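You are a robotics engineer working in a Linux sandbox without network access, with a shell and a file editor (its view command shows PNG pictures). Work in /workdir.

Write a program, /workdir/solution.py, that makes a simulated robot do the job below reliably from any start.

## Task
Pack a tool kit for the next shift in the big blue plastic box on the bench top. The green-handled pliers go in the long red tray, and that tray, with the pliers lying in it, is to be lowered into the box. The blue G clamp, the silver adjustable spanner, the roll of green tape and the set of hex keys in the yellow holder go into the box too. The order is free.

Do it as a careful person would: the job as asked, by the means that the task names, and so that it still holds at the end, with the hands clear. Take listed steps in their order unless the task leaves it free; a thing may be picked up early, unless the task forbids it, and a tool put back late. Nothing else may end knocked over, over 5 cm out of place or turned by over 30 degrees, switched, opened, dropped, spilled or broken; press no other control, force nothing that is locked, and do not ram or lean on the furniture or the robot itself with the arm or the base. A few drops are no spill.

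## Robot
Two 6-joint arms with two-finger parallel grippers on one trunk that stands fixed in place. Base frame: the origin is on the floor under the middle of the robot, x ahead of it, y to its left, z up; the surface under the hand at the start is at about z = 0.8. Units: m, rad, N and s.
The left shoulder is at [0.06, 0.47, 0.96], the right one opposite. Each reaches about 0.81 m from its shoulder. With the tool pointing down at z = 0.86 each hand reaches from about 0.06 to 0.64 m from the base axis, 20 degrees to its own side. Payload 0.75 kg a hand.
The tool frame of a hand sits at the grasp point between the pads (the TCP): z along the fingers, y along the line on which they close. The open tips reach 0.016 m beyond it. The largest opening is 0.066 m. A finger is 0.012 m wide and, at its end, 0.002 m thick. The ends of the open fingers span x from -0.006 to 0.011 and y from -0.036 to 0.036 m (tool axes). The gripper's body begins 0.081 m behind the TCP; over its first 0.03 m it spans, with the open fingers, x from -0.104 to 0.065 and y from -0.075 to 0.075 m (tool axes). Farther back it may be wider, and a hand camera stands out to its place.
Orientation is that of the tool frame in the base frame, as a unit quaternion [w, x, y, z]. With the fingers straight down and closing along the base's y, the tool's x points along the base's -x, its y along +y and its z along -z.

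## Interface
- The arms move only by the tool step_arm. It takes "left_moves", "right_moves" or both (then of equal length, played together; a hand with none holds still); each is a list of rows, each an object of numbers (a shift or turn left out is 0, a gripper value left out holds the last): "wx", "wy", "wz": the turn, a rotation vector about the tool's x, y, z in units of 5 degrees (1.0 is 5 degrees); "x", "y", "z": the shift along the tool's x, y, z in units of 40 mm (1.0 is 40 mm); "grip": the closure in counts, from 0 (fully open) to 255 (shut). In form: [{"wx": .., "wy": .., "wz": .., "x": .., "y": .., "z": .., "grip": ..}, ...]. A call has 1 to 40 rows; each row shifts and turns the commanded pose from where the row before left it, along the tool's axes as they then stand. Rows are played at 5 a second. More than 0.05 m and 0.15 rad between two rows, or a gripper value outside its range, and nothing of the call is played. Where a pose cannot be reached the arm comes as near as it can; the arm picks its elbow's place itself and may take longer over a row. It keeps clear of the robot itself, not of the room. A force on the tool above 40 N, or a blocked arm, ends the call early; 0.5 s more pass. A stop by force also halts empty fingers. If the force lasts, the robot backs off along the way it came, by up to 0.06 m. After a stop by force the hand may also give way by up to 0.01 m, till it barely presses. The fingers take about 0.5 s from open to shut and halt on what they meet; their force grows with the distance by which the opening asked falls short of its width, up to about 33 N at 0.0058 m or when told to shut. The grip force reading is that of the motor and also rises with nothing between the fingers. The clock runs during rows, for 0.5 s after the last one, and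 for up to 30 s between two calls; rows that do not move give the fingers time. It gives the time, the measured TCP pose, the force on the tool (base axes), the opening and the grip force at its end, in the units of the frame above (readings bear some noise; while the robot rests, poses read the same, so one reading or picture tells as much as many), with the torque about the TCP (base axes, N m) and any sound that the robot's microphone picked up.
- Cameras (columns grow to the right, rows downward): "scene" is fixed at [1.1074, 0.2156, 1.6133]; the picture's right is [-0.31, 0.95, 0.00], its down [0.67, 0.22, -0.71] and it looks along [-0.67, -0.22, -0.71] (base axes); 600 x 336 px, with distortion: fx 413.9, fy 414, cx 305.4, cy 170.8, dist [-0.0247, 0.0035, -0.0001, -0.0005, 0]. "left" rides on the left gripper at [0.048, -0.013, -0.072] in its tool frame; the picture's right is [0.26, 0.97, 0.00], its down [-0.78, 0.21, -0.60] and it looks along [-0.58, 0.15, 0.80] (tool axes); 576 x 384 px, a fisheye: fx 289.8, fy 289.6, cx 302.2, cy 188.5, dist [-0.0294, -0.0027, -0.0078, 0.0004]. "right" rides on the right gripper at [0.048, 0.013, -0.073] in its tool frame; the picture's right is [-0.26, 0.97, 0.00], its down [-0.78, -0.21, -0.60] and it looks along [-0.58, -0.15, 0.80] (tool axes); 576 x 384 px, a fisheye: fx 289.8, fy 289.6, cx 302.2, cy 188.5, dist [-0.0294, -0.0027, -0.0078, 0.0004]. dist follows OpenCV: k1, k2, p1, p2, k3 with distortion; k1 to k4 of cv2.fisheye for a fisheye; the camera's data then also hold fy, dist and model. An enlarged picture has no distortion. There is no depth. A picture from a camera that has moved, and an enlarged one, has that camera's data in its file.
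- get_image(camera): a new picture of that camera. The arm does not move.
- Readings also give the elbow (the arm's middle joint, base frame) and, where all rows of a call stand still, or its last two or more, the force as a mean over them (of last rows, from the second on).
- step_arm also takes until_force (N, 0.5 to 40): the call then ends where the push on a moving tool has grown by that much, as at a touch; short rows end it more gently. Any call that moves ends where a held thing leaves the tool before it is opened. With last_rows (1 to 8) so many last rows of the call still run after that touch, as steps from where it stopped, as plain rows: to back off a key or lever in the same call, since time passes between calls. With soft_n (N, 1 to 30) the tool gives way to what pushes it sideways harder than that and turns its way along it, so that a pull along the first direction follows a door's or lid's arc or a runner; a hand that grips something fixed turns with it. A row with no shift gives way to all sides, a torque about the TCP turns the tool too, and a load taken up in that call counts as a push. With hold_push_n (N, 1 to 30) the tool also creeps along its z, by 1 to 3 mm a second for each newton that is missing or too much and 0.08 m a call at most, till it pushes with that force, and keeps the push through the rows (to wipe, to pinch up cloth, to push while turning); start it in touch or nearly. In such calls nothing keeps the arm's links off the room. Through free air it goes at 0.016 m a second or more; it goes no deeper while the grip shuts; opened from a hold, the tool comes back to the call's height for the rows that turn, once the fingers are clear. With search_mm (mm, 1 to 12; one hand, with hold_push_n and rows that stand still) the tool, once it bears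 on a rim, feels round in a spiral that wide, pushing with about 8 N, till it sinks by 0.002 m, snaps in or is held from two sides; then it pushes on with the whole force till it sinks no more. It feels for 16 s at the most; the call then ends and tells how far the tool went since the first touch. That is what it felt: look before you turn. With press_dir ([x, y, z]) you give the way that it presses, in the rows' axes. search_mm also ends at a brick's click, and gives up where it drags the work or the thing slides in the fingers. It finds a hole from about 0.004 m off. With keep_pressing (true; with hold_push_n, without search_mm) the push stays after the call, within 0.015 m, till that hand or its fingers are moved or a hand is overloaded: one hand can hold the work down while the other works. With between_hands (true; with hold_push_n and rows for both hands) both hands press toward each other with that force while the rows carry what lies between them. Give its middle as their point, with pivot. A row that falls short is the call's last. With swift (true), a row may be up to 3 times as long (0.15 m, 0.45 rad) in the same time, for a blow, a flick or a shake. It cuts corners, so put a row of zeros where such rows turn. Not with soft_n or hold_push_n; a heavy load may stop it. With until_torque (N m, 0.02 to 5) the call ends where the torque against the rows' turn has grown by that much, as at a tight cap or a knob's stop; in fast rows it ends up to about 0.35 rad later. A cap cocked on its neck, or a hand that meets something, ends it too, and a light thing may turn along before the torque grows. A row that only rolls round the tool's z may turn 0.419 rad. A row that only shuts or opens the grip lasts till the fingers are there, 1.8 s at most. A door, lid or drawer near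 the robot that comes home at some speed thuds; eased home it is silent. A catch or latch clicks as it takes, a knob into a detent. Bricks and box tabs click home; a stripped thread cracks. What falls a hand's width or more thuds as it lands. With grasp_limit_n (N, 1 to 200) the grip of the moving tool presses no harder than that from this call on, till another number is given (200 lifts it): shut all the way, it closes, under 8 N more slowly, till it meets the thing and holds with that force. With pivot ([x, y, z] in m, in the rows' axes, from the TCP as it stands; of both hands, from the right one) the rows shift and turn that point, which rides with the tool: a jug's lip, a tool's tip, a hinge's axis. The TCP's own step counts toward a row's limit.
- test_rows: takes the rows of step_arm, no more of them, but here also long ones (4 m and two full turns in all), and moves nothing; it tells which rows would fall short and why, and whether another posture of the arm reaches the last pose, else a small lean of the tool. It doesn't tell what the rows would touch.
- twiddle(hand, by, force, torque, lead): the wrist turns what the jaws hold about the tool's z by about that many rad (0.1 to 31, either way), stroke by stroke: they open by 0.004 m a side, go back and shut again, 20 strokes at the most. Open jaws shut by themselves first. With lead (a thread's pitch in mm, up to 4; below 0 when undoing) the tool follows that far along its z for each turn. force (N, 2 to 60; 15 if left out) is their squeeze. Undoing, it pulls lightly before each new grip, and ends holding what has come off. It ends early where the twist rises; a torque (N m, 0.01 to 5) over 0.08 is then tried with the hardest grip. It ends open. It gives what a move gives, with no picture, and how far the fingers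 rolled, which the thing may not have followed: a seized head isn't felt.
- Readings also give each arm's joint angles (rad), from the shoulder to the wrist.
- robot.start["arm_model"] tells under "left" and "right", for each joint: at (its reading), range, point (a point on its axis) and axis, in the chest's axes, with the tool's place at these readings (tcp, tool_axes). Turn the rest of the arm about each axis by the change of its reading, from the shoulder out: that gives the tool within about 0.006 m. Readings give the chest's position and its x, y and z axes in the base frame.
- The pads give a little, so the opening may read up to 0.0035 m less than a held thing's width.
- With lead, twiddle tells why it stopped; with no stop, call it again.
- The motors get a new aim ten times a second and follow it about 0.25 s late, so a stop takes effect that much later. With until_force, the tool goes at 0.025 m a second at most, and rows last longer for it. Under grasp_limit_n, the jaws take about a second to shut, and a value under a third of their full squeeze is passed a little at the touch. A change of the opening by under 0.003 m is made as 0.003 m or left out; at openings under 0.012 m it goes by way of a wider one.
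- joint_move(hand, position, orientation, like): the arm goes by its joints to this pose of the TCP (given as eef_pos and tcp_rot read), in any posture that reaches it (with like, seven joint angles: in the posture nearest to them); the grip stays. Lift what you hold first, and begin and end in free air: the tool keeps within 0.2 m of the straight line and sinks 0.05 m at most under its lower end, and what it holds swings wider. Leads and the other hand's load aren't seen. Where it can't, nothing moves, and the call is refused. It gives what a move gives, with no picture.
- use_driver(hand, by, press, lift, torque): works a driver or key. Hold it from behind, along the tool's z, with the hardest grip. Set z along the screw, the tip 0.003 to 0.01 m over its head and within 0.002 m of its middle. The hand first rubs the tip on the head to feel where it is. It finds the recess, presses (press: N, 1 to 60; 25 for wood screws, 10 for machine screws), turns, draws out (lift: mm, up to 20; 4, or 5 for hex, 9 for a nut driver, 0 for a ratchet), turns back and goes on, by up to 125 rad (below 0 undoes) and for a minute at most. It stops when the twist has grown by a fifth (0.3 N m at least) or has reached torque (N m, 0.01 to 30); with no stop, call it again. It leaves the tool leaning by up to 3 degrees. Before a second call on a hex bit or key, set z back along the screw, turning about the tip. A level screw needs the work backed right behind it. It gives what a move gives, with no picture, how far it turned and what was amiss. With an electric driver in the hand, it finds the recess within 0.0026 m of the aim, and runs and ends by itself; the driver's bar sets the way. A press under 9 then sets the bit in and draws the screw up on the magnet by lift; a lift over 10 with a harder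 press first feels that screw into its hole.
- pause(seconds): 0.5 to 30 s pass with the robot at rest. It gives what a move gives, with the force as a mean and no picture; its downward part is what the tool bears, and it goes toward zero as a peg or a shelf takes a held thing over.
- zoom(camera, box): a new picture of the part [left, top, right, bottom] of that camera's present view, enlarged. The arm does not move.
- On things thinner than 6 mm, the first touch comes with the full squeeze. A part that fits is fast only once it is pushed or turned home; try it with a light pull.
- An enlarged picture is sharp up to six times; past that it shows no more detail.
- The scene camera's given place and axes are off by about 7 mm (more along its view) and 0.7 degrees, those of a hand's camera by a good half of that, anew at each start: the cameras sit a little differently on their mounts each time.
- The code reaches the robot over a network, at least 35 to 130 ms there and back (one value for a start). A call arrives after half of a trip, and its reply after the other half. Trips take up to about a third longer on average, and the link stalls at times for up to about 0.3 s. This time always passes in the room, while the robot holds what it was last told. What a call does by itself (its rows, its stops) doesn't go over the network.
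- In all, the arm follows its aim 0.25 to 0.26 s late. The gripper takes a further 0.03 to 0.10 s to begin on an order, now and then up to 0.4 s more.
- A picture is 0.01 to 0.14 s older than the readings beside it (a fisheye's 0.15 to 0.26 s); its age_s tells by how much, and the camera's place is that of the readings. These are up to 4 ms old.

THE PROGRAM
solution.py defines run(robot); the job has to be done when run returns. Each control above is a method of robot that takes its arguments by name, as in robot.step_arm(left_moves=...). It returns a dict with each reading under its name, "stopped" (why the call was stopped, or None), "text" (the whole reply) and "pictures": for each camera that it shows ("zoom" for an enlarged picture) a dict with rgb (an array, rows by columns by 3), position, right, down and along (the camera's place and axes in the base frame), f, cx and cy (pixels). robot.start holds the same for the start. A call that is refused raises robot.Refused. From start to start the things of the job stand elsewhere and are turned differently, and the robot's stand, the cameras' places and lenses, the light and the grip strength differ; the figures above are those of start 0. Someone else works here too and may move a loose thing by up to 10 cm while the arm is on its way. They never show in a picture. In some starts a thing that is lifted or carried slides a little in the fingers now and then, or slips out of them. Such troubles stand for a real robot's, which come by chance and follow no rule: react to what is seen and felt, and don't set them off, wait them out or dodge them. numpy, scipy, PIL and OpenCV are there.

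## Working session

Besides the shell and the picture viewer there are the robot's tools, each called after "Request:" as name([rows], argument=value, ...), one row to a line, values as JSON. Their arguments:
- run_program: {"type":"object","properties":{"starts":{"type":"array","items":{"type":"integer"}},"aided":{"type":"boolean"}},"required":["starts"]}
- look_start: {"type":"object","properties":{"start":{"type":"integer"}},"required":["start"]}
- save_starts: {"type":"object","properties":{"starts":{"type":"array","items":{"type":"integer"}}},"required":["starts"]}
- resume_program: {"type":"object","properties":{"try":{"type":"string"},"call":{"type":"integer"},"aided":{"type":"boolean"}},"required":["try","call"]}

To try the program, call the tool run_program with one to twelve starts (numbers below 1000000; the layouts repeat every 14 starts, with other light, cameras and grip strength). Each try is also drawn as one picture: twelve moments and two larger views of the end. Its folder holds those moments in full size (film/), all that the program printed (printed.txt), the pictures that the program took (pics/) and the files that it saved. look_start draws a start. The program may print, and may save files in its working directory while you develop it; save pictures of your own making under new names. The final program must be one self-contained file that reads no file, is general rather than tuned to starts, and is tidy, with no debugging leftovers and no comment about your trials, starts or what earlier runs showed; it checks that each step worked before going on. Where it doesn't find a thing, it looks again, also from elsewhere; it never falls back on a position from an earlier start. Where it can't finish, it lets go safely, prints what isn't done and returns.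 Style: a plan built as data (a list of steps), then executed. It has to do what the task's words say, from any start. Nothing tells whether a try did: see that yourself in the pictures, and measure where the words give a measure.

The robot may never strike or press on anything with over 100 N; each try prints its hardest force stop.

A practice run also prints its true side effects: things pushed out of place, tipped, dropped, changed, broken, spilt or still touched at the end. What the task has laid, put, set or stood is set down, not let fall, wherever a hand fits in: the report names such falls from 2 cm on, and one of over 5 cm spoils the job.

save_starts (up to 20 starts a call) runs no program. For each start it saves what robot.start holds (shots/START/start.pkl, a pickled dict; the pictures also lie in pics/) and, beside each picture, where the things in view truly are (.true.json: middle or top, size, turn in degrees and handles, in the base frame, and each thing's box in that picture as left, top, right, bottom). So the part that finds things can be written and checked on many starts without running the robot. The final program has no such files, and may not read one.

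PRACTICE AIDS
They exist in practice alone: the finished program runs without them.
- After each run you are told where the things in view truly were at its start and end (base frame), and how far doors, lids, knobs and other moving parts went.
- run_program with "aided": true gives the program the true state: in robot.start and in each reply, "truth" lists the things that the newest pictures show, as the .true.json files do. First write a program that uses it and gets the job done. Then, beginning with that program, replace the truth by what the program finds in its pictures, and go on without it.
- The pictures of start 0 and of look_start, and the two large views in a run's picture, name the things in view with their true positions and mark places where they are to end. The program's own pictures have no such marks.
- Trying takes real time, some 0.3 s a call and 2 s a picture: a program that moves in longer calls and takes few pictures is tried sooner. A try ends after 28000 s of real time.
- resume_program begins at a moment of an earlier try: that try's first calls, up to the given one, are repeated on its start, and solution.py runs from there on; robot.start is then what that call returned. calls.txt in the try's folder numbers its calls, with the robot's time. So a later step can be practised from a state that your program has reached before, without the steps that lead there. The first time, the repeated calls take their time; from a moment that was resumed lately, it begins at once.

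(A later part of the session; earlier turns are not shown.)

```bash
cd /workdir/dev; cat p1.py
```

```text
"""Pack the tool kit into the blue box.

The things are found by matching their outlines in the pictures.  One Kalman
filter holds where they lie together with the errors of the scene camera and of
both arms, so every look with a hand camera also corrects that arm.  Grips and
places in the box are chosen together, for reach and for clearance.  The job is
the list PLAN at the end; each step is checked, and repeated if it did not hold.

Poses are 4 x 4 matrices in the base frame.  The hand frame is the tool frame
turned upright: it is the identity with the fingers down, closing along y.
"""
import functools
import itertools
from contextlib import suppress
from dataclasses import dataclass, field, replace

import cv2
import numpy as np
from numpy.linalg import inv, norm
from scipy import ndimage
from scipy.spatial.transform import Rotation

MM = 0.001
DEG = np.pi / 180
BENCH = 0.8                                 # height of the bench top
WORK_AREA = ((0.17, 0.92), (-0.70, 0.78))   # x and y range in which things are sought
SIDES = ("left", "right")
CERTAIN, SURE, LIKELY = 0.88, 0.7, 0.5      # scores of a match


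# ---------------------------------------------------------------- geometry

def turn(vector):
    return Rotation.from_rotvec(vector).as_matrix()


def frame(rotation=np.eye(3), at=(0, 0, 0)):
    pose = np.eye(4)
    pose[:3, :3], pose[:3, 3] = rotation, at
    return pose


def shift(x=0.0, y=0.0, z=0.0):
    return frame(at=(x, y, z))


def flat(x, y, yaw, z=0.0):
    return frame(turn([0, 0, yaw]), (x, y, z))


def twist(vector):
    return frame(turn(vector[3:]), vector[:3])


def untwist(pose):
    return np.r_[pose[:3, 3], Rotation.from_matrix(pose[:3, :3]).as_rotvec()]


def apply(pose, points):
    return np.asarray(points) @ pose[:3, :3].T + pose[:3, 3]


def yaw_of(pose):
    """The turn about the vertical that is left when the lean is taken out."""
    return np.arctan2(pose[..., 1, 0] - pose[..., 0, 1], pose[..., 0, 0] + pose[..., 1, 1])


def wrap(angle, period=2 * np.pi):
    return (angle + period / 2) % period - period / 2


def ramp(value, low, high):
    return np.clip((value - low) / (high - low), 0, 1)


def spread(*deviations):
    """The covariance of three shifts (mm) and three turns (degrees)."""
    return np.diag((np.array(deviations) * np.repeat([MM, DEG], 3)) ** 2)


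def nudge(pose, by):
    """The pose shifted, and turned about its own origin, along the base's axes."""
    return frame(by[:3, :3] @ pose[:3, :3], pose[:3, 3] + by[:3, 3])


HEADINGS = np.arange(0, 360, 15) * DEG
DIRECTIONS = np.c_[np.cos(HEADINGS), np.sin(HEADINGS)]
QUARTER = len(HEADINGS) // 4


def extents(points):
    """How far the points reach toward each of the HEADINGS."""
    return (points[:, :2] @ DIRECTIONS.T).max(0)


# ---------------------------------------------------------------- shapes (convex parts, in mm)

def block(xs, ys, zs):
    return np.array(list(itertools.product(xs, ys, zs)), float)


def prism(corners, zs):
    return np.array([(x, y, z) for x, y in corners for z in zs], float)


def rounded(length, width, radius, zs, at=(0, 0), steps=5):
    angles = np.concatenate([np.linspace(0, 90, steps) + 90 * k for k in range(4)]) * DEG
    centres = np.repeat([[1, 1], [-1, 1], [-1, -1], [1, -1]], steps, 0)
    centres = centres * [length / 2 - radius, width / 2 - radius] + at
    return prism(centres + radius * np.c_[np.cos(angles), np.sin(angles)], zs)


def drum(xs, y, z, radius):
    angles = np.arange(0, 360, 22.5) * DEG
    return np.array([(x, y + radius * np.cos(a), z + radius * np.sin(a)) for x in xs for a in angles])


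def tube(nodes):
    """Parts along nodes of (x, y, z, level radius, upright radius)."""
    k = np.arange(60) + 0.5
    z, around = 1 - k / 30, k * np.pi * (3 - 5 ** 0.5)
    ball = 1.025 * np.c_[np.sqrt(1 - z * z) * np.cos(around), np.sqrt(1 - z * z) * np.sin(around), z]
    balls = [np.array(node[:3]) + ball * (node[3], node[3], node[4]) for node in nodes]
    return [np.vstack(pair) for pair in zip(balls, balls[1:])]


def bend(x, y, radius, start):
    return [(x + radius * np.cos(a), y + radius * np.sin(a)) for a in (start - np.arange(0, 91, 30)) * DEG]


def mirrored(parts):
    return [part * [1, -1, 1] for part in parts]


def both_sides(parts):
    return parts + mirrored(parts)


def metres(parts):
    return [part * MM for part in parts]


def walk(loop, step):
    """Evenly spaced points round a closed polygon, and its direction at each."""
    sides = np.roll(loop, -1, 0) - loop
    lengths = norm(sides, axis=1) + 1e-12
    ends = np.r_[0, np.cumsum(lengths)]
    along = np.arange(min(step, ends[-1]) / 2, ends[-1], step)
    k = np.searchsorted(ends, along) - 1
    ways = sides[k] / lengths[k, None]
    return loop[k] + ways * (along - ends[k])[:, None], ways


def hull(points, seen_as=None):
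    plane = points[:, :2] if seen_as is None else seen_as
    return points[cv2.convexHull(plane.astype(np.float32), returnPoints=False).ravel()]


def outline(parts, eye, step, masks=()):
    """Points on the silhouette of the parts as seen from an eye above them, outside the masks, and its direction."""
    def cast(points):
        return (points[:, :2] - eye[:2]) / np.maximum(eye[2] - points[:, 2:], MM)

    loops = [hull(part, cast(part)) for part in (*parts, *masks)]
    walks = [walk(loop, step) for loop in loops[:len(parts)]]
    owner = np.concatenate([np.full(len(w[0]), k) for k, w in enumerate(walks)])
    points, ways = (np.vstack(column) for column in zip(*walks))
    along = cast(points + ways * 1e-4) - cast(points)
    along /= norm(along, axis=1, keepdims=True) + 1e-15
    outside = cast(points) + along[:, ::-1] * [1, -1] * 0.4 * MM / max(eye[2], 0.03)
    keep = np.ones(len(points), bool)
    for k, loop in enumerate(loops):
        corners = cast(loop)
        sides = np.roll(corners, -1, 0) - corners
        cross = sides[:, 0] * (outside[:, 1:] - corners[:, 1]) - sides[:, 1] * (outside[:, :1] - corners[:, 0])
        keep &= ~((cross >= 0).all(1) & (owner != k))
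    return points[keep], ways[keep]


@dataclass(frozen=True)
class Grip:
    """A place to take a thing by: the pinch point and the hand's yaw in the thing's frame."""
    x: float
    y: float
    yaw: float
    width: float            # of the thing between the fingers
    opening: float          # of the fingers on the way down
    tip_height: float       # of the fingertips over what the thing lies on
    cost: float = 0.0
    pitch: float = 40.0     # largest lean about the closing line, degrees
    roll: float = 8.0       # largest lean across it, degrees
    lean: float = 0.0       # the lean across it that holds best, from which the roll is counted, degrees
    wobble: float = 5.0     # by how much the thing may roll in the fingers, degrees
    firm: bool = True       # or a makeshift, for where no firm grip can be had

    @property
    def snug(self):
        """The opening with which the fingers go the last bit down."""
        return min(self.opening, self.width + 0.008 + (self.roll + abs(self.lean)) / 3000)


@dataclass(eq=False)
class Shape:
    """A thing as it lies in one way; its origin is under its middle."""
    colour: str
    seen: list                                      # the parts that have this colour
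    bare: list = field(default_factory=list)        # its other parts
    holes: list = field(default_factory=list)       # loops that bound the colour from within
    mixed: list = field(default_factory=list)       # parts of many colours, against which it has no clear edge
    grips: list = field(default_factory=list)
    period: float = 2 * np.pi                       # of its symmetry about the vertical
    hollow: tuple = None                            # inner length, width and floor height
    glossy: bool = False                            # then its edges tell little of its distance and tilt
    sure: float = SURE                              # the score of a match that shows it
    shut: "Shape" = None                            # what a squeeze makes of it, if it lies open
    cover_cost: float = 14.0                        # of laying another thing partly on it

    def __post_init__(self):
        self.parts = self.seen + self.bare + self.mixed
        self.corners = np.vstack(self.parts)
        self.height = self.corners[:, 2].max()
        self.extents = extents(self.corners)
        self.radius = self.extents.max()
        self.contours = {}
        self.prisms = [(extents(part), part[:, 2].max()) for part in self.parts]

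    def inset(self, points):
        """How far points lie within the inner walls of a hollow shape."""
        return (np.array(self.hollow[:2]) / 2 - np.abs(points[..., :2])).min(-1)

    def distance(self, points, from_within=False):
        """How near the points come to the shape, or from within to the walls of a hollow one."""
        if from_within:
            return np.maximum(self.inset(points), points[:, 2] - self.height).min()
        along = points[:, :2] @ DIRECTIONS.T
        return min(np.maximum((along - sides).max(1), points[:, 2] - top).min() for sides, top in self.prisms)

    def hides(self, points, eye):
        """Which points the walls of a hollow shape hide from an eye."""
        share = np.clip((self.height - points[..., 2]) / np.maximum(eye[2] - points[..., 2], MM), 0, 1)
        ray = np.array([points + (eye - points) * share[..., None] * part for part in (0.25, 0.5, 0.75, 1)])
        blocked = (np.abs(ray[..., :2]) < self.extents[[0, QUARTER]] + 2 * MM).all(-1).any(0)
        return np.where(self.inset(points) > -2 * MM, self.inset(ray[-1]) < 0, blocked & (share > 0))

    def contour(self, eye, step):
        pieces = [outline(self.seen, eye, step, self.mixed)] + [walk(hole[::-1], step) for hole in self.holes]
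        return (np.vstack(column) for column in zip(*pieces))

    def rough_contour(self, eye, step):
        """The contour for an eye near this one, kept for reuse."""
        height = 2.0 ** (np.round(2 * np.log2(eye[2])) / 2)
        key = (*(np.round(3 * eye[:2] / eye[2]) / 3 * height), height)
        if key not in self.contours:
            self.contours[key] = tuple(self.contour(np.array(key), step))
        return self.contours[key]

    def turned_over(self):
        return replace(self, seen=mirrored(self.seen), bare=mirrored(self.bare),
                       holes=[hole[::-1] for hole in mirrored(self.holes)],
                       grips=[replace(grip, y=-grip.y, yaw=-grip.yaw, lean=-grip.lean) for grip in self.grips])


BOX = Shape(
    "blue", metres([rounded(311, 411, 20, (115, 120)), rounded(298.5, 398.5, 14, (3, 115))]),
    period=np.pi, hollow=(0.290, 0.390, 0.005))

TRAY = Shape(
    "red", metres([rounded(229.5, 64.7, 10, (3, 24.3))]),
    period=np.pi, hollow=(0.225, 0.060, 0.003), cover_cost=40.0)


def pliers(angle, **details):
    """The pliers, opened by so many degrees."""
    handle = tube([(x, y, 8.5, r, 1.25 * r) for x, y, r in (
        (-80, 20.5, 6.5), (-60, 21, 6.5), (-40, 21, 6.5), (-15, 18.5, 6.8), (9, 14.8, 8.2))])
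    steel = [prism([(16, 0), (16, 18), (36, 11.5), (36, 0)], (3, 14)),
             prism([(36, 0), (36, -11.5), (68, -12), (87, -5), (87, 0)], (2, 15))]
    swing = shift(x=45) @ flat(0, 0, -angle / 2 * DEG) @ shift(x=-45)
    seen, bare = (metres(both_sides([apply(swing, part) for part in parts])) for parts in (handle, steel))
    return Shape("green", seen, bare, **details)


PLIERS = pliers(0, grips=[
    Grip(0.010, 0, 0, 0.047, 0.066, 0.003, pitch=25, roll=0),
    Grip(0.010, 0, 0, 0.047, 0.056, 0.003, 2.0, pitch=25, roll=0),
    Grip(0.030, 0, 0, 0.032, 0.040, 0.004, 12.0, pitch=25, roll=0)])

OPEN_PLIERS = [pliers(angle, shut=PLIERS, grips=[Grip(0.026 + angle / 5000, 0, 0, 0.033, 0.066, 0.003)])
               for angle in range(6, 43, 4)]

CLAMP = Shape(
    "violet",
    metres(tube([(x, y, 11.7 - 0.048 * y, 10.5, 9.8) for x, y in
                 [(-36, -12)] + bend(-11, 14, 25, 180) + bend(62, 14, 25, 90) + [(87, -12)]])
           + [drum((-47, -25), -20.5, 12.5, 12), drum((74, 82), -20.5, 12.5, 11.5)]),
    bare=metres([drum((-97, 18), -20.5, 12.5, 5.5), drum((18, 27), -20.5, 12.5, 11),
                 block((-92, -86), (-50, 10), (10, 16))]),
    grips=[Grip(0.014, 0.039, 0, 0.021, 0.046, 0.001, roll=0, lean=8, wobble=15),
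           Grip(0.014, 0.039, 0, 0.021, 0.046, 0.001, 8.0, roll=0, wobble=15),
           Grip(-0.036, 0.006, 90 * DEG, 0.021, 0.050, 0.001, 3.0, wobble=15, firm=False)],
    sure=0.6)

SPANNER = Shape(
    "steel",
    metres([np.vstack([rounded(19.3, 19.3, 9.6, (7, 10), at=(-95.4, 1)), block((8,), (-7.6, 9.6), (7, 10))]),
            prism([(7, -7.6), (7, 9.6), (38, 14), (44, -13)], (8, 10)),
            prism([(35, 6), (39.5, 21), (45.5, 25.5), (70.5, 28), (74, 0), (64, -24), (50.5, -18), (43, -13)], (11, 14)),
            prism([(70, 28), (83.5, 24.5), (95.5, 15), (103, 0), (72, 9)], (13, 14)),
            prism([(71.5, -3), (97, -13), (85.5, -24), (75.5, -27.5), (63.5, -24)], (13, 14))]),
    bare=metres([block((45, 70), (-15, 22), (0, 11))]),
    holes=metres([rounded(11, 11, 5.5, (10,), at=(-95, 1)),
                  prism([(64, -8.7), (69.6, 10.2), (55, 14.6), (49.2, -4.2)], (14,))]),
    grips=[Grip(0.006, 0.001, 0, 0.021, 0.052, 0.001, roll=0, wobble=1),
           Grip(0.006, 0.001, 0, 0.021, 0.042, 0.001, 3.0, wobble=1, firm=False)],
    glossy=True, sure=0.6, cover_cost=10.0)

TAPE = Shape(
    "green", metres([rounded(62, 62, 31, (1, 19), steps=9)]),
    holes=metres([rounded(41, 41, 20.5, (19,), steps=9)]), period=0.0,
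    grips=[Grip(0.024 * np.cos(a), 0.024 * np.sin(a), a + 90 * DEG, 0.0135, 0.038, 0.002, pitch=44)
           for a in np.arange(0, 360, 30) * DEG])

HEX_KEYS = Shape(
    "yellow", metres(both_sides([block((-51.7, 51.7), (13.3, 18), (3, 27.3))])),
    mixed=metres([block((-50, 50), (-13.3, 13.3), (2, 23))]),
    period=np.pi,
    grips=[Grip(x, 0, skew * DEG, 0.036, 0.066, 0.002, (x / 0.025) ** 2 + abs(skew) / 6, pitch=44, roll=roll, firm=firm)
           for x, roll, firm in ((0, 16, True), (0.022, 16, True), (-0.022, 16, True),
                                 (0.038, 24, False), (-0.038, 24, False)) for skew in (0, 10, -10)])

HEX_KEYS_ON_SIDE = Shape(
    "yellow", metres([block((-52, 52), (-14, 14), (1, 36))]),
    period=np.pi, grips=[Grip(0, 0, 0, 0.028, 0.060, 0.002, roll=24)])

SHAPES = {
    "box": [BOX],
    "tray": [TRAY],
    "pliers": [PLIERS, *OPEN_PLIERS],
    "clamp": [CLAMP, CLAMP.turned_over()],
    "spanner": [SPANNER, SPANNER.turned_over()],
    "tape": [TAPE],
    "hex keys": [HEX_KEYS, HEX_KEYS_ON_SIDE],
}
WEIGHTS = {"tray": 3.0, "pliers": 2.1, "clamp": 5.0, "spanner": 2.6, "tape": 0.5, "hex keys": 2.6}      # as carried, N

TIP = 0.016                 # the fingertips' depth under the TCP
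FULL_OPENING = 0.066


def finger_wedges(opening):
    """The straight lower parts of both fingers, in the hand frame."""
    wedge = np.vstack([block((-8.0, 1.85), (0.07, 1.87), (-16,)),
                       block((-21.2,), (4.5, 30.7), (50,)), block((25.2,), (6.4, 18), (50,))])
    return both_sides([wedge * MM + [0, opening / 2, 0]])


def finger_blocks(opening):
    """Two blocks for each finger that cover all of it, in the hand frame."""
    lower = np.vstack([block((-8, 2), (0, 2), (-16,)), block((-21, 23), (3, 26), (40,))])
    knuckle = block((-31, 31), (3, 27), (38, 68))
    return both_sides([part * MM + [0, opening / 2, 0] for part in (lower, knuckle)])


HAND_BLOCKS = metres([
    block((-20, 25), (-75, 75), (66, 86)),          # rail
    block((-33, 38), (-75, 75), (86, 112)),         # its plate
    block((-66, -33), (-28, 28), (56, 90)),         # hand camera
    block((38, 116), (-25, 25), (95, 155)),         # bracket
    block((-32, 38), (-40, 40), (112, 215))])       # wrist


# ---------------------------------------------------------------- pictures

def sample(image, pixels, outside=np.nan):
    grid = pixels.astype(np.float32).reshape(-1, pixels.shape[-2], 2)
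    values = cv2.remap(image, grid[..., 0], grid[..., 1], cv2.INTER_LINEAR,
                       borderMode=cv2.BORDER_CONSTANT, borderValue=outside)
    return values.reshape(pixels.shape[:-1] + image.shape[2:])


class View:
    """One picture, white-balanced, with its lens and a mask of what it cannot show."""

    def __init__(self, picture, white=None):
        self.picture = picture
        self.f = picture["f"]
        axes = np.c_[picture["right"], picture["down"], picture["along"]]
        self.stated = frame(Rotation.from_matrix(axes).as_matrix(), picture["position"])
        rgb = cv2.GaussianBlur(picture["rgb"].astype(np.float32), (0, 0), 0.7)
        high, low = rgb.max(2), rgb.min(2)
        grey = (high - low < 0.25 * high) & (high > 60) & (high < 240)
        if white is None:
            white = np.median(rgb[grey], 0) if grey.sum() > 2000 else np.full(3, 140.0)
        self.white = white
        self.rgb = rgb * (white.mean() / white).astype(np.float32)
        self.blind = np.zeros(high.shape, np.float32)
        if picture.get("model") == "fisheye":
            rows, columns = np.indices(high.shape)
            self.blind[np.hypot(columns - picture["cx"], rows - picture["cy"]) > 1.0 * self.f] = 1
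        self.maps = {}

    def pixels(self, points):
        """Where points, given in the camera's frame, show in the picture."""
        x, y, z = np.moveaxis(points, -1, 0)
        model, k = self.picture.get("model"), self.picture.get("dist")
        if model == "fisheye":
            across = np.hypot(x, y) + 1e-12
            angle = np.minimum(np.arctan2(across, z), 1.45)
            gain = angle * np.polyval([k[3], k[2], k[1], k[0], 1], angle ** 2) / across
            u, v = x * gain, y * gain
        else:
            u, v = x / np.maximum(z, MM), y / np.maximum(z, MM)
            if k is not None:
                r2 = np.minimum(u * u + v * v, 2)
                gain = np.polyval([k[4], k[1], k[0], 1], r2)
                u, v = (u * gain + 2 * k[2] * u * v + k[3] * (r2 + 2 * u * u),
                        v * gain + 2 * k[3] * u * v + k[2] * (r2 + 2 * v * v))
        return np.stack([self.picture["cx"] + self.f * u,
                         self.picture["cy"] + self.picture.get("fy", self.f) * v], -1)

    def silhouette(self, parts, pose):
        """A mask of what these parts hide; pose is theirs in the camera's frame."""
        mask = np.zeros(self.blind.shape, np.uint8)
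        for part in parts:
            points, _ = outline([part], inv(pose)[:3, 3], 2 * MM)
            if len(points) > 2:
                cv2.fillPoly(mask, [self.pixels(apply(pose, points)).round().astype(np.int32)], 1)
        return mask

    def cover(self, parts, pose):
        """Mark as blind what these parts hide, with a margin."""
        self.blind = np.maximum(self.blind, cv2.dilate(self.silhouette(parts, pose), np.ones((9, 9), np.uint8)))

    def colour(self, name):
        """How much each pixel has of the named colour; an edge of it is a step of about 1."""
        if name not in self.maps:
            r, g, b = cv2.split(self.rgb)
            high = self.rgb.max(2)
            scale = high + 15
            rules = {
                "green": lambda: ramp((g - np.maximum(r, b)) / scale, 0.06, 0.26),
                "red": lambda: ramp((r - np.maximum(g, b)) / scale, 0.15, 0.45) * (1 - ramp(g / (r + 1), 0.55, 0.7)),
                "yellow": lambda: (ramp((np.minimum(r, 1.25 * g) - b) / self.white.mean(), 0.14, 0.36)
                                   * ramp(g / (r + 1), 0.5, 0.65)),
                "blue": lambda: ramp((b - r) / scale, 0.10, 0.36),
                "violet": lambda: ramp((b - r) / scale, 0.10, 0.36) * 2 * ramp((b - g) / (abs(b - r) + 1), 0.52, 0.76),
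                "black": lambda: 1 - ramp(high / self.white.mean(), 0.25, 0.6),
                "steel": lambda: 3 * np.log(self.rgb.min(2) + 15),
            }
            self.maps[name] = rules[name]().astype(np.float32)
        return self.maps[name]

    def edges(self, colour, pose, points, ways, reach):
        """Seek the colour's edge across a contour, up to reach pixels away.

        Gives for each point the edge's distance outward, whether one was found, whether the
        point is in view, and by how many pixels it moves outward for a shift in its own frame.
        """
        at = self.pixels(apply(pose, points))
        moves = np.stack([self.pixels(apply(pose, points + axis * 1e-5)) - at for axis in np.eye(3)], 1) / 1e-5
        along = np.einsum("ni,nij->nj", ways, moves)
        out = along[:, ::-1] * [-1, 1] / (norm(along, axis=1, keepdims=True) + 1e-12)
        span = 2 if reach < 8 else 3
        steps = np.arange(-reach - span, reach + span + 1)
        line = at[:, None] + out[:, None] * steps[:, None]
        values = sample(self.colour(colour), line)
        values[~(sample(self.blind, line) < 0.5)] = np.nan
        count = 2 * reach + 1
        fall = sum(values[:, span - k:][:, :count] - values[:, span + k:][:, :count]
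                   for k in range(1, span + 1)) / span
        in_view = np.isfinite(fall[:, reach])
        fall, steps = np.nan_to_num(fall), steps[span:-span]
        if colour == "steel":
            fall = np.maximum(fall, -0.6 * fall)
        best = np.argmax(np.minimum(fall, 1.2) * (1 - 0.5 * (steps / (reach + 1)) ** 2), 1)
        found = in_view & (fall[np.arange(len(at)), best] > 0.3)
        fine = steps[best, None] + np.arange(-3, 3.1, 0.5)
        rgb = sample(self.rgb, at[:, None] + out[:, None] * fine[..., None], 0)
        contrast = rgb[:, 1:2] - rgb[:, -2:-1]
        if colour == "steel":
            contrast = rgb[:, 4:5] - rgb[:, -5:-4]
        elif colour != "black":
            contrast -= contrast.mean(2, keepdims=True)
        slope = ((rgb[:, :-2] - rgb[:, 2:]) * contrast).sum(2)
        slope = np.maximum(slope - 0.6 * slope.max(1, keepdims=True), 0) + 1e-9
        distance = (slope * fine[:, 1:-1]).sum(1) / slope.sum(1)
        return distance, found, in_view, np.einsum("nij,nj->ni", moves, out)


@dataclass
class Match:
    """A shape fitted into a picture."""
    pose: np.ndarray            # in the camera's frame
    noise: np.ndarray           # covariance of what the edges alone say, as a twist of that pose
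    offset: np.ndarray          # the twist that they still ask for
    support: float              # share of the contour in view that lies on an edge
    in_view: float              # share of the contour that is in view

    @property
    def score(self):
        return self.support * min(self.in_view / 0.6, 1) ** 0.7


def fit(view, colour, contour, pose, covariance, reach, hidden=None, pivot=np.eye(4)):
    """Move a contour onto the picture's edges; covariance says how far it may shift and turn about pivot."""
    start, stiffness = pose, inv(covariance)
    for reach in [r for r in (40, 30, 22, 16, 11, 8, 6) if r <= reach] + [5, 4, 3, 3]:
        eye = inv(pose)[:3, 3]
        points, ways = contour(eye, max(1.5 * MM, 3 * norm(eye) / view.f))
        distance, found, in_view, gain = view.edges(colour, pose, points, ways, reach)
        if hidden is not None:
            in_view &= ~hidden(apply(pose, points))
        found &= in_view
        gain = gain @ pivot[:3, :3]
        jacobian = np.c_[gain, np.cross(apply(inv(pivot), points), gain)]
        weight = found / (1 + (3 * distance / reach) ** 2) / 1.5 ** 2
        information, pull = jacobian.T @ (jacobian * weight[:, None]), jacobian.T @ (weight * distance)
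        step = np.linalg.solve(information + stiffness, pull + stiffness @ untwist(inv(pose @ pivot) @ start @ pivot))
        pose = pose @ pivot @ twist(step) @ inv(pivot)
    slack = max(1.5, 1.2 * MM * view.f / norm(eye))
    support = (found & (np.abs(distance) < slack)).sum() / max(in_view.sum(), 1)
    noise = inv(information + np.eye(6))
    return Match(pose, noise, noise @ (pull - information @ step), support, in_view.mean())


def candidates(view, camera, shape, level, area, hidden):
    """Likely poses of a shape lying at this level, from a top view of the area."""
    cell = np.clip(shape.radius / 45, 1.5 * MM, 5 * MM)
    height = level + shape.height / 2
    border = shape.radius + 0.1
    xs, ys = (np.arange(low - border, high + border, cell) for low, high in area)
    ground = np.stack([*np.meshgrid(xs, ys), np.full((len(ys), len(xs)), height)], -1)
    in_camera = apply(inv(camera), ground)
    pixels = view.pixels(in_camera)
    usable = sample(view.blind, pixels) < 0.5
    if hidden is not None:
        usable &= ~hidden(in_camera)
    top = np.where(usable, sample(view.colour(shape.colour), pixels), np.float32(np.nan))
    gx, gy = (np.nan_to_num(cv2.Sobel(top, cv2.CV_32F, *order)) / 8 for order in ((1, 0), (0, 1)))
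    size = np.hypot(gx, gy) + 1e-6
    gx, gy, strength = gx / size, gy / size, ramp(size, 0.02, 0.12)
    if shape.colour == "steel":
        high = view.rgb.max(2)
        grey = ((high - view.rgb.min(2) < 0.2 * high) & (high > 0.5 * view.white.mean())).astype(np.float32)
        strength *= cv2.dilate(sample(grey, pixels, 0), np.ones((3, 3)))
        gx, gy, cue = gx * gx - gy * gy, 2 * gx * gy, strength * ramp(size, 0.05, 0.4)
    else:
        cue = np.nan_to_num(top)
    edge_field = cv2.GaussianBlur(np.dstack([gx, gy]) * strength[..., None], (0, 0), 1.3)
    cue = cv2.GaussianBlur(cue, (0, 0), shape.radius / cell / 4)
    cue -= 0.7 * cv2.blur(cue, (2 * int(1.3 * shape.radius / cell) + 1,) * 2)
    inner = (np.abs(xs - xs.mean()) < np.ptp(area[0]) / 2 + 0.04) & \
            (np.abs(ys - ys.mean()) < np.ptp(area[1]) / 2 + 0.04)[:, None]
    cue = cue * inner
    peaks = np.argwhere((cue == ndimage.maximum_filter(cue, int(shape.radius / cell))) & (cue > 0.03))
    peaks = peaks[np.argsort(-cue[tuple(peaks.T)])][:10]
    yaws = np.arange(0, shape.period, max(5 * DEG, 0.011 / shape.radius)) if shape.period else [0.0]
    half = int((shape.radius + shape.height) / cell) + 2
    window = half + int(0.85 * shape.radius / cell)
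    edge_field = np.pad(edge_field, ((window, window), (window, window), (0, 0)))
    results = []
    for row, column in peaks:
        patch = edge_field[row:row + 2 * window + 1, column:column + 2 * window + 1]
        eye = camera[:3, 3] - ground[row, column]
        scored = []
        for yaw in yaws:
            lying = flat(0, 0, yaw, -shape.height / 2)
            points, ways = shape.rough_contour(apply(inv(lying), eye), 1.5 * cell)
            near, far = (apply(lying, p) for p in (points, points + ways * 1e-4))
            near, far = (eye[:2] + (p[:, :2] - eye[:2]) * eye[2] / (eye[2] - p[:, 2:]) for p in (near, far))
            inward = np.arctan2(*(far - near).T[::-1]) + np.pi / 2
            inward *= 2 if shape.colour == "steel" else 1
            template = np.zeros((2 * half + 1, 2 * half + 1, 2), np.float32)
            u, v = np.clip((near / cell).round().astype(int) + half, 0, 2 * half).T
            template[v, u] = np.c_[np.cos(inward), np.sin(inward)] / len(u)
            _, score, _, (u, v) = cv2.minMaxLoc(cv2.matchTemplate(patch, template, cv2.TM_CCORR))
            x, y = ground[row, column, :2] + (np.array([u, v]) + half - window) * cell
            scored.append((score, flat(x, y, yaw, level)))
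        results += sorted(scored, key=lambda item: -item[0])[:2]
    return [pose for score, pose in sorted(results, key=lambda item: -item[0])[:6] if score > 0.06]


def calibrate_mount(view, mount, opening):
    """The hand camera's true pose in the hand frame, from where it sees the fingers."""
    def contour(eye, _):
        points, ways = outline(finger_wedges(opening), eye, MM)
        straight = points[:, 2] < np.where(points[:, 0] < -0.004, 0.022, 0.042)
        return points[straight], ways[straight]

    match = fit(view, "black", contour, inv(mount), spread(3.5, 3.5, 3.5, 0.25, 0.25, 0.25), 40, pivot=mount)
    return inv(match.pose)
```

```bash
cd /workdir/dev; sed -n 1,340p p2.py
```

```text
# ---------------------------------------------------------------- the map

LEVEL = spread(60, 60, 0.6, 0.3, 0.3, 40)       # a thing that lies flat, but anywhere
ASKEW = spread(60, 60, 12, 10, 10, 40)          # one that may lie on another
JUST_LAID = spread(6, 6, 1.5, 1.5, 1.5, 4)
PLAY = spread(3, 3, 3, 2, 2, 2)                 # by which an arm's error may jump


@dataclass(eq=False)
class Shot:
    """A view, with the sensor that took it and where that was said to be."""
    view: View
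    sensor: str
    anchor: np.ndarray      # the scene camera's stated pose, or the hand's reading
    mount: np.ndarray       # the camera in the anchor's frame


class Map:
    """Kalman filter over the poses of the things and the errors of the scene camera and the arms."""

    def __init__(self):
        names = ["scene", *SIDES, *SHAPES]
        self.slots = {name: np.arange(6 * k, 6 * k + 6) for k, name in enumerate(names)}
        self.poses = {name: np.eye(4) for name in names}
        self.shapes = {}                        # of the things whose place is known
        self.covariance = np.zeros((6 * len(names),) * 2)
        self.loosen("scene", spread(9, 9, 9, 0.7, 0.7, 0.7))
        for side in SIDES:
            self.loosen(side, spread(4, 4, 4, 2.5, 2.5, 2.5))

    def loosen(self, name, covariance):
        self.covariance[np.ix_(self.slots[name], self.slots[name])] += covariance

    def put(self, name, shape, pose, covariance):
        self.covariance[self.slots[name]] = self.covariance[:, self.slots[name]] = 0
        self.shapes[name], self.poses[name] = shape, pose
        self.loosen(name, covariance)

    def forget(self, name):
        self.shapes.pop(name, None)

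    def camera(self, shot):
        return nudge(shot.anchor, self.poses[shot.sensor]) @ shot.mount

    def within(self, pose, holder):
        """Whether a pose lies inside the walls of the box or the tray."""
        if holder not in self.shapes:
            return False
        shape, at = self.shapes[holder], (inv(self.poses[holder]) @ pose)[:3, 3]
        return shape.inset(at) > 0 and at[2] < shape.height

    def fits(self, shape, pose, holder, proud=0.007):
        """Whether a shape at this pose is in the box or the tray, standing no more than so proud of its rim."""
        corners, walls = apply(inv(self.poses[holder]) @ pose, shape.corners), self.shapes[holder]
        return walls.inset(corners).min() > -0.005 and corners[:, 2].max() < walls.height + proud

    def seated(self, name, holder):
        return {name, holder} <= self.shapes.keys() and self.fits(self.shapes[name], self.poses[name], holder)

    def contents(self, holder):
        """The things that lie in a thing."""
        if holder not in self.shapes or not self.shapes[holder].hollow:
            return []
        return [name for name in self.shapes if name not in (holder, "box") and self.within(self.poses[name], holder)]

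    def level(self, name, pose):
        """The height of what the named thing would lie on there."""
        for holder in ("tray", "box"):
            if name not in (holder, "box") and self.within(pose, holder):
                return self.poses[holder][2, 3] + self.shapes[holder].hollow[2]
        return BENCH

    def hidden(self, shot, name):
        """A test for points, in the camera's frame, that walls or other things in the box hide from it."""
        camera, view = self.camera(shot), shot.view
        walls = [(self.shapes[holder], inv(self.poses[holder]) @ camera)
                 for holder in ("box", "tray") if holder in self.shapes and name not in (holder, "box")]
        if not walls:
            return None
        mask = np.zeros_like(view.blind)
        for other in set(self.contents("box")) - {name, "tray"}:
            mask += view.silhouette(self.shapes[other].parts, inv(camera) @ self.poses[other])
        return lambda points: np.any([sample(mask, view.pixels(points), 0) > 0.5] + [
            shape.hides(apply(pose, points), pose[:3, 3]) for shape, pose in walls], 0)

    def sensitivity(self, shot, name):
        """How the thing's pose in the picture changes with each state of the filter."""
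        pose = self.poses[name]
        lever = pose[:3, 3] - shot.anchor[:3, 3]
        back = np.kron(np.eye(2), pose[:3, :3].T)
        carry = np.eye(6)
        carry[:3, 3:] = np.cross(np.eye(3), lever).T
        jacobian = np.zeros((6, len(self.covariance)))
        jacobian[:, self.slots[name]], jacobian[:, self.slots[shot.sensor]] = back, -back @ carry
        return jacobian

    def absorb(self, shot, name, match, gate=30):
        """Take in a match, unless it contradicts the map."""
        eye, glossy = inv(match.pose)[:3, 3], self.shapes[name].glossy
        noise = 2 * match.noise + (spread(1.8, 1.8, 1.8, 6, 6, 1.2) if glossy else spread(0.6, 0.6, 0.6, 0.6, 0.6, 0.4))
        noise[:3, :3] += np.outer(eye, eye) * (0.12 if glossy else min(0.007, 0.006 / norm(eye))) ** 2
        before, change = dict(self.poses), np.zeros(len(self.covariance))
        for _ in range(3):
            jacobian = self.sensitivity(shot, name)
            miss = untwist(inv(self.poses[name]) @ self.camera(shot) @ match.pose) + match.offset + jacobian @ change
            weight = inv(jacobian @ self.covariance @ jacobian.T + noise)
            gain = self.covariance @ jacobian.T @ weight
            change = gain @ miss
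            self.poses = {key: nudge(pose, twist(change[self.slots[key]])) for key, pose in before.items()}
        if miss @ weight @ miss > gate:
            self.poses = before
            return False
        self.covariance -= gain @ jacobian @ self.covariance
        self.covariance = (self.covariance + self.covariance.T) / 2
        return True

    def adopt(self, shot, name, shape, match):
        """Take in a match as a fresh sighting, wherever the thing was thought to be."""
        pose = self.camera(shot) @ match.pose
        yaw, before, contents = yaw_of(pose), self.poses[name], self.contents(name)
        if shape.period:
            yaw = yaw_of(before) + wrap(yaw - yaw_of(before), shape.period)
        lying = flat(*pose[:2, 3], yaw, self.level(name, pose))
        for covariance, gate in ((LEVEL, 30), (ASKEW, np.inf)):
            self.put(name, shape, lying, covariance)
            if self.absorb(shot, name, match, gate):
                break
        for other in contents:
            self.put(other, self.shapes[other], self.poses[name] @ inv(before) @ self.poses[other], JUST_LAID)

    def track(self, shot, name):
        """Match a thing near where it is thought to be; gives the match and whether it was taken in."""
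        shape, pose = self.shapes[name], inv(self.camera(shot)) @ self.poses[name]
        jacobian = self.sensitivity(shot, name)
        covariance = jacobian @ self.covariance @ jacobian.T + spread(2, 2, 2, 1, 1, 1)
        doubt = np.sqrt(np.diag(covariance))
        reach = 2.5 * (doubt[:3].max() + doubt[3:].max() * shape.radius) * shot.view.f / norm(pose[:3, 3])
        hidden = self.hidden(shot, name)
        match = fit(shot.view, shape.colour, shape.contour, pose, covariance, reach, hidden)
        for x, y in ((0, 0), (0.008, 0), (-0.008, 0), (0, 0.006), (0, -0.006)):
            if match.in_view > 0.15 and match.support < 0.8:
                other = fit(shot.view, shape.colour, shape.contour, pose @ shift(x, y), covariance, 11, hidden)
                match = max(match, other, key=lambda item: item.support)
        needed = np.interp(match.in_view, (0.04, 0.15, 0.45), (1, 0.72, shape.sure))
        taken = match.support > needed and self.absorb(shot, name, match)
        if not taken and match.support > CERTAIN and match.in_view > 0.3 and shot.sensor in SIDES:
            self.loosen(shot.sensor, PLAY)
            taken = self.absorb(shot, name, match)
        return match, taken

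    def seek(self, shot, name, area):
        """The shapes and matches by which a thing may show in an area, the best first."""
        camera, hidden, found = self.camera(shot), self.hidden(shot, name), []
        for shape in SHAPES[name]:
            for pose in candidates(shot.view, camera, shape, BENCH, area, hidden):
                pose[2, 3] = self.level(name, pose)
                tilt = 5 if pose[2, 3] > BENCH else 2
                match = fit(shot.view, shape.colour, shape.contour, inv(camera) @ pose,
                            spread(20, 20, 8, tilt, tilt, 9), 11, hidden)
                match.support *= 1 if shape is self.shapes.get(name, SHAPES[name][0]) else 0.93
                found.append((shape, match))
                if match.score > CERTAIN:
                    return found[-1:]
        return sorted(found, key=lambda item: -item[1].score)


def around(pose, reach):
    return tuple((centre - reach, centre + reach) for centre in pose[:2, 3])


# ---------------------------------------------------------------- the arms

UPRIGHT = np.diag([-1.0, 1, -1, 1])         # between the tool frame and the hand frame
UPPER_ARM, FOREARM, WRIST = 0.306, 0.300, 0.200
STRETCHED, EASY_REACH, REACH = 0.520, 0.560, 0.588      # from the shoulder to the wrist
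STRENGTH = 12.4                                         # of the shoulder beyond its friction, N m
GIVE = np.array([3.8, 6.8, 3.8, 10, 10, 30]) * 1e-3     # of the joints, rad per N m
IDLE = np.array([0, 0.8, -0.25, 0, 0, 0])               # their torques in free air, friction aside
ROW_KEYS, ROW_UNITS = ("x", "y", "z", "wx", "wy", "wz"), np.repeat([0.04, 5 * DEG], 3)
CRUISE = BENCH + 0.178                      # height of the TCP on its way
TOUCH = 3.0                                 # upward force on the hand that tells of a touch, N
HANGING = 1.8                               # downward force that tells of something hanging on it, N


class Trouble(Exception):
    """A step did not go as planned."""


class Link:
    """The robot, with its latest readings."""

    def __init__(self, robot):
        self.robot, self.readings = robot, robot.start

    def call(self, control, **arguments):
        try:
            reply = getattr(self.robot, control)(**arguments)
        except self.robot.Refused as refusal:
            raise Trouble(f"{control} was refused: {refusal}") from refusal
        if "left_eef_pos" in reply:
            self.readings = reply
        return reply


class Arm:
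    """One arm, moved by the true poses of its hand."""

    def __init__(self, side, link, chart):
        self.side, self.link, self.chart = side, link, chart
        self.load = None                    # the Load that it carries
        start = link.readings
        chest = frame(np.transpose(start["chest axes"]), start["chest position"])
        self.shoulder = apply(chest, start["arm_model"][side]["point"][1])
        self.sign = 1 if side == "left" else -1
        self.home = flat(self.shoulder[0] + 0.22, self.shoulder[1] - 0.07 * self.sign, 0, BENCH + 0.27)
        self.mount = inv(self.reading) @ View(start["pictures"][side]).stated
        self.mount[:3, 3] = (-0.048, -0.0128 * self.sign, 0.0725)

    @property
    def reading(self):
        w, *xyz = self.read("tcp_rot")
        return frame(Rotation.from_quat([*xyz, w]).as_matrix(), self.read("eef_pos")) @ UPRIGHT

    @property
    def pose(self):
        return nudge(self.reading, self.chart.poses[self.side])

    def read(self, name):
        return self.link.readings[f"{self.side}_{name}"]

    def parts(self):
        """The hand and the forearm as convex parts in the base frame."""
        ends = np.array([self.read("elbow"), apply(self.pose, (0, 0, WRIST))])
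        hand = [apply(self.pose, part) for part in HAND_BLOCKS + finger_blocks(self.read("width"))]
        return hand + tube([(*end, 0.045, 0.045) for end in ends])

    def as_read(self, poses):
        """The readings at which the hand truly has these poses."""
        error, poses = self.chart.poses[self.side], np.array(poses)
        poses[..., :3, :3] = error[:3, :3].T @ poses[..., :3, :3]
        poses[..., :3, 3] -= error[:3, 3]
        return poses

    def span(self, readings):
        """From the shoulder to the wrist."""
        return readings[..., :3, 3] + WRIST * readings[..., :3, 2] - self.shoulder

    def joints(self, readings):
        """Heading, rise of the upper arm, bend of the elbow, and the wrist's roll, pitch and turn."""
        span = self.span(readings)
        length = norm(span, axis=-1)
        bend = np.arccos(np.clip((length ** 2 - UPPER_ARM ** 2 - FOREARM ** 2) / (2 * UPPER_ARM * FOREARM), -1, 1))
        rise = np.arcsin(span[..., 2] / length) + np.arctan2(np.sin(bend), UPPER_ARM / FOREARM + np.cos(bend))
        heading = np.arctan2(span[..., 1], span[..., 0])
        x, y, z = np.moveaxis(readings[..., :3, :3], (-2, -1), (0, 1))
        x, y = np.cos(heading) * x + np.sin(heading) * y, np.cos(heading) * y - np.sin(heading) * x
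        x, z = np.cos(rise - bend) * x + np.sin(rise - bend) * z, np.cos(rise - bend) * z - np.sin(rise - bend) * x
        wrist = np.arctan2(-y[2], z[2]), np.arcsin(np.clip(x[2], -1, 1)), np.arctan2(-x[1], x[0])
        return np.stack([heading, rise, bend, *wrist], -1)

    def reading_at(self, joints):
        heading, rise, bend = joints[:3]
        upper_arm = frame(turn([0, 0, heading]) @ turn([0, -rise, 0]), self.shoulder) @ shift(x=UPPER_ARM)
        forearm = frame(turn([0, bend, 0])) @ shift(x=FOREARM)
        return upper_arm @ forearm @ frame(Rotation.from_euler("XYZ", joints[3:]).as_matrix()) @ shift(z=-WRIST)

    def torques(self, reading, force, moment):
        """What the joints bear for a force and a moment at the wrist."""
        joints = self.joints(reading)
        moved = np.array([self.reading_at(joints + step) for step in 1e-5 * np.eye(6)])
        turns = Rotation.from_matrix(moved[:, :3, :3] @ reading[:3, :3].T).as_rotvec()
        return -((self.span(moved) - self.span(reading)) @ force + turns @ moment) / 1e-5

    @property
    def effort(self):
        force = self.link.readings.get(f"{self.side}_mean force", self.read("contact_force"))
        return self.torques(self.reading, force, self.read("wrist_torque"))

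    def friction(self, reading):
        """The torque that each joint needs to move; the shoulder's grows with the arm's overhang."""
        return np.array([0.25, 0.8 + 4.5 * norm(self.span(reading)[:2]), 1.85, 0.1, 0.35, 0.03])

    def burden(self, way):
        """The downward force on the hand, once it has moved up (way 1) or down (way -1)."""
        return (self.effort - IDLE - way * self.friction(self.reading))[1] / norm(self.span(self.reading)[:2])

    def touching(self):
        """Whether the hand, having moved down, bears on something."""
        return self.burden(-1) < -TOUCH * max(1, 0.4 / norm(self.span(self.reading)[:2]))

    def duty(self, readings, weight):
        """What the shoulder bears with this weight in the hand, as a share of the most that it can lift."""
        wrist, hand = self.span(readings), readings[..., :3, 3] - self.shoulder
        return (14 * norm(wrist[..., :2], axis=-1) + (4 + weight) * norm(hand[..., :2], axis=-1)) / STRENGTH

    def strain(self, poses, weight=0.0):
        """How hard these poses are on the arm's reach, its strength and its wrist; infinite if out of range."""
        readings = self.as_read(poses)
        length = norm(self.span(readings), axis=-1)
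        *_, roll, pitch, yaw = np.moveaxis(self.joints(readings), -1, 0)
        bent = np.arccos(-np.sin(pitch))
        turned = np.abs(yaw) + 0.5 * np.abs(roll)
        cost = 5 * ramp(length, 0.515, REACH) ** 4 + ramp(turned, 60 * DEG, 140 * DEG) ** 2 + ramp(bent, 1.8, 2.1)
        duty = self.duty(readings, weight)
        cost += 6 * ramp(duty, 0.93, 1) ** 2 + 150 * np.maximum(duty - 1, 0)
        possible = (0.17 < length) & (length < REACH) & (turned < 140 * DEG) & (0.4 < bent) & (bent < 2.1)
        return np.where(possible, cost, np.inf)

    def drawn_in(self, pose, reach, span=None):
        """The pose, moved level toward the shoulder as far as this reach asks."""
        span = self.span(self.as_read(pose)) if span is None else span
        excess = max(0, 1 - np.sqrt(max(reach ** 2 - span[2] ** 2, 0)) / norm(span[:2]))
        return shift(*(-excess * span[:2])) @ pose

    def line(self, start, goal, pace):
        """Readings from start to goal, turning the way that the wrist allows; a steep way is upright at its foot."""
        ends = []
        for reading in (start, goal):
            heading = np.arctan2(*self.span(reading)[1::-1])
            yaw = heading + wrap(yaw_of(reading) - heading)
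            ends.append(np.r_[untwist(frame(turn([0, 0, -yaw]) @ reading[:3, :3], reading[:3, 3])), yaw])
        change = ends[1] - ends[0]
        count = int(max(norm(change[:3]) / pace, norm(change[3:]) / (4 * pace))) + 1
        shares = np.tile(np.arange(1, count + 1)[:, None] / count, 7)
        if abs(change[2]) > norm(change[:2]):
            shares[:, :2] = shares[:, :2] ** 2 if change[2] > 0 else 1 - (1 - shares[:, :2]) ** 2
        between = ends[0] + change * shares
        between = [frame(turn([0, 0, p[6]]) @ turn(p[3:6]), p[:3]) for p in between]
        reach = np.clip(max(norm(self.span(start)), norm(self.span(goal))), EASY_REACH, REACH + 0.003)
        return [self.drawn_in(reading, reach, self.span(reading)) for reading in between]

    def play(self, rows):
        """Play rows; gives why they were stopped, if they were."""
        for first in range(0, len(rows), 40):
            before = self.reading
            reply = self.link.call("step_arm", **{self.side + "_moves": rows[first:first + 40]})
            moved = untwist(inv(before) @ self.reading)
            self.chart.loosen(self.side, spread(3, 3, 3, 1.3, 1.3, 1.3) * (norm(moved[:3]) / 0.3 + norm(moved[3:]) / 1.5))
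```

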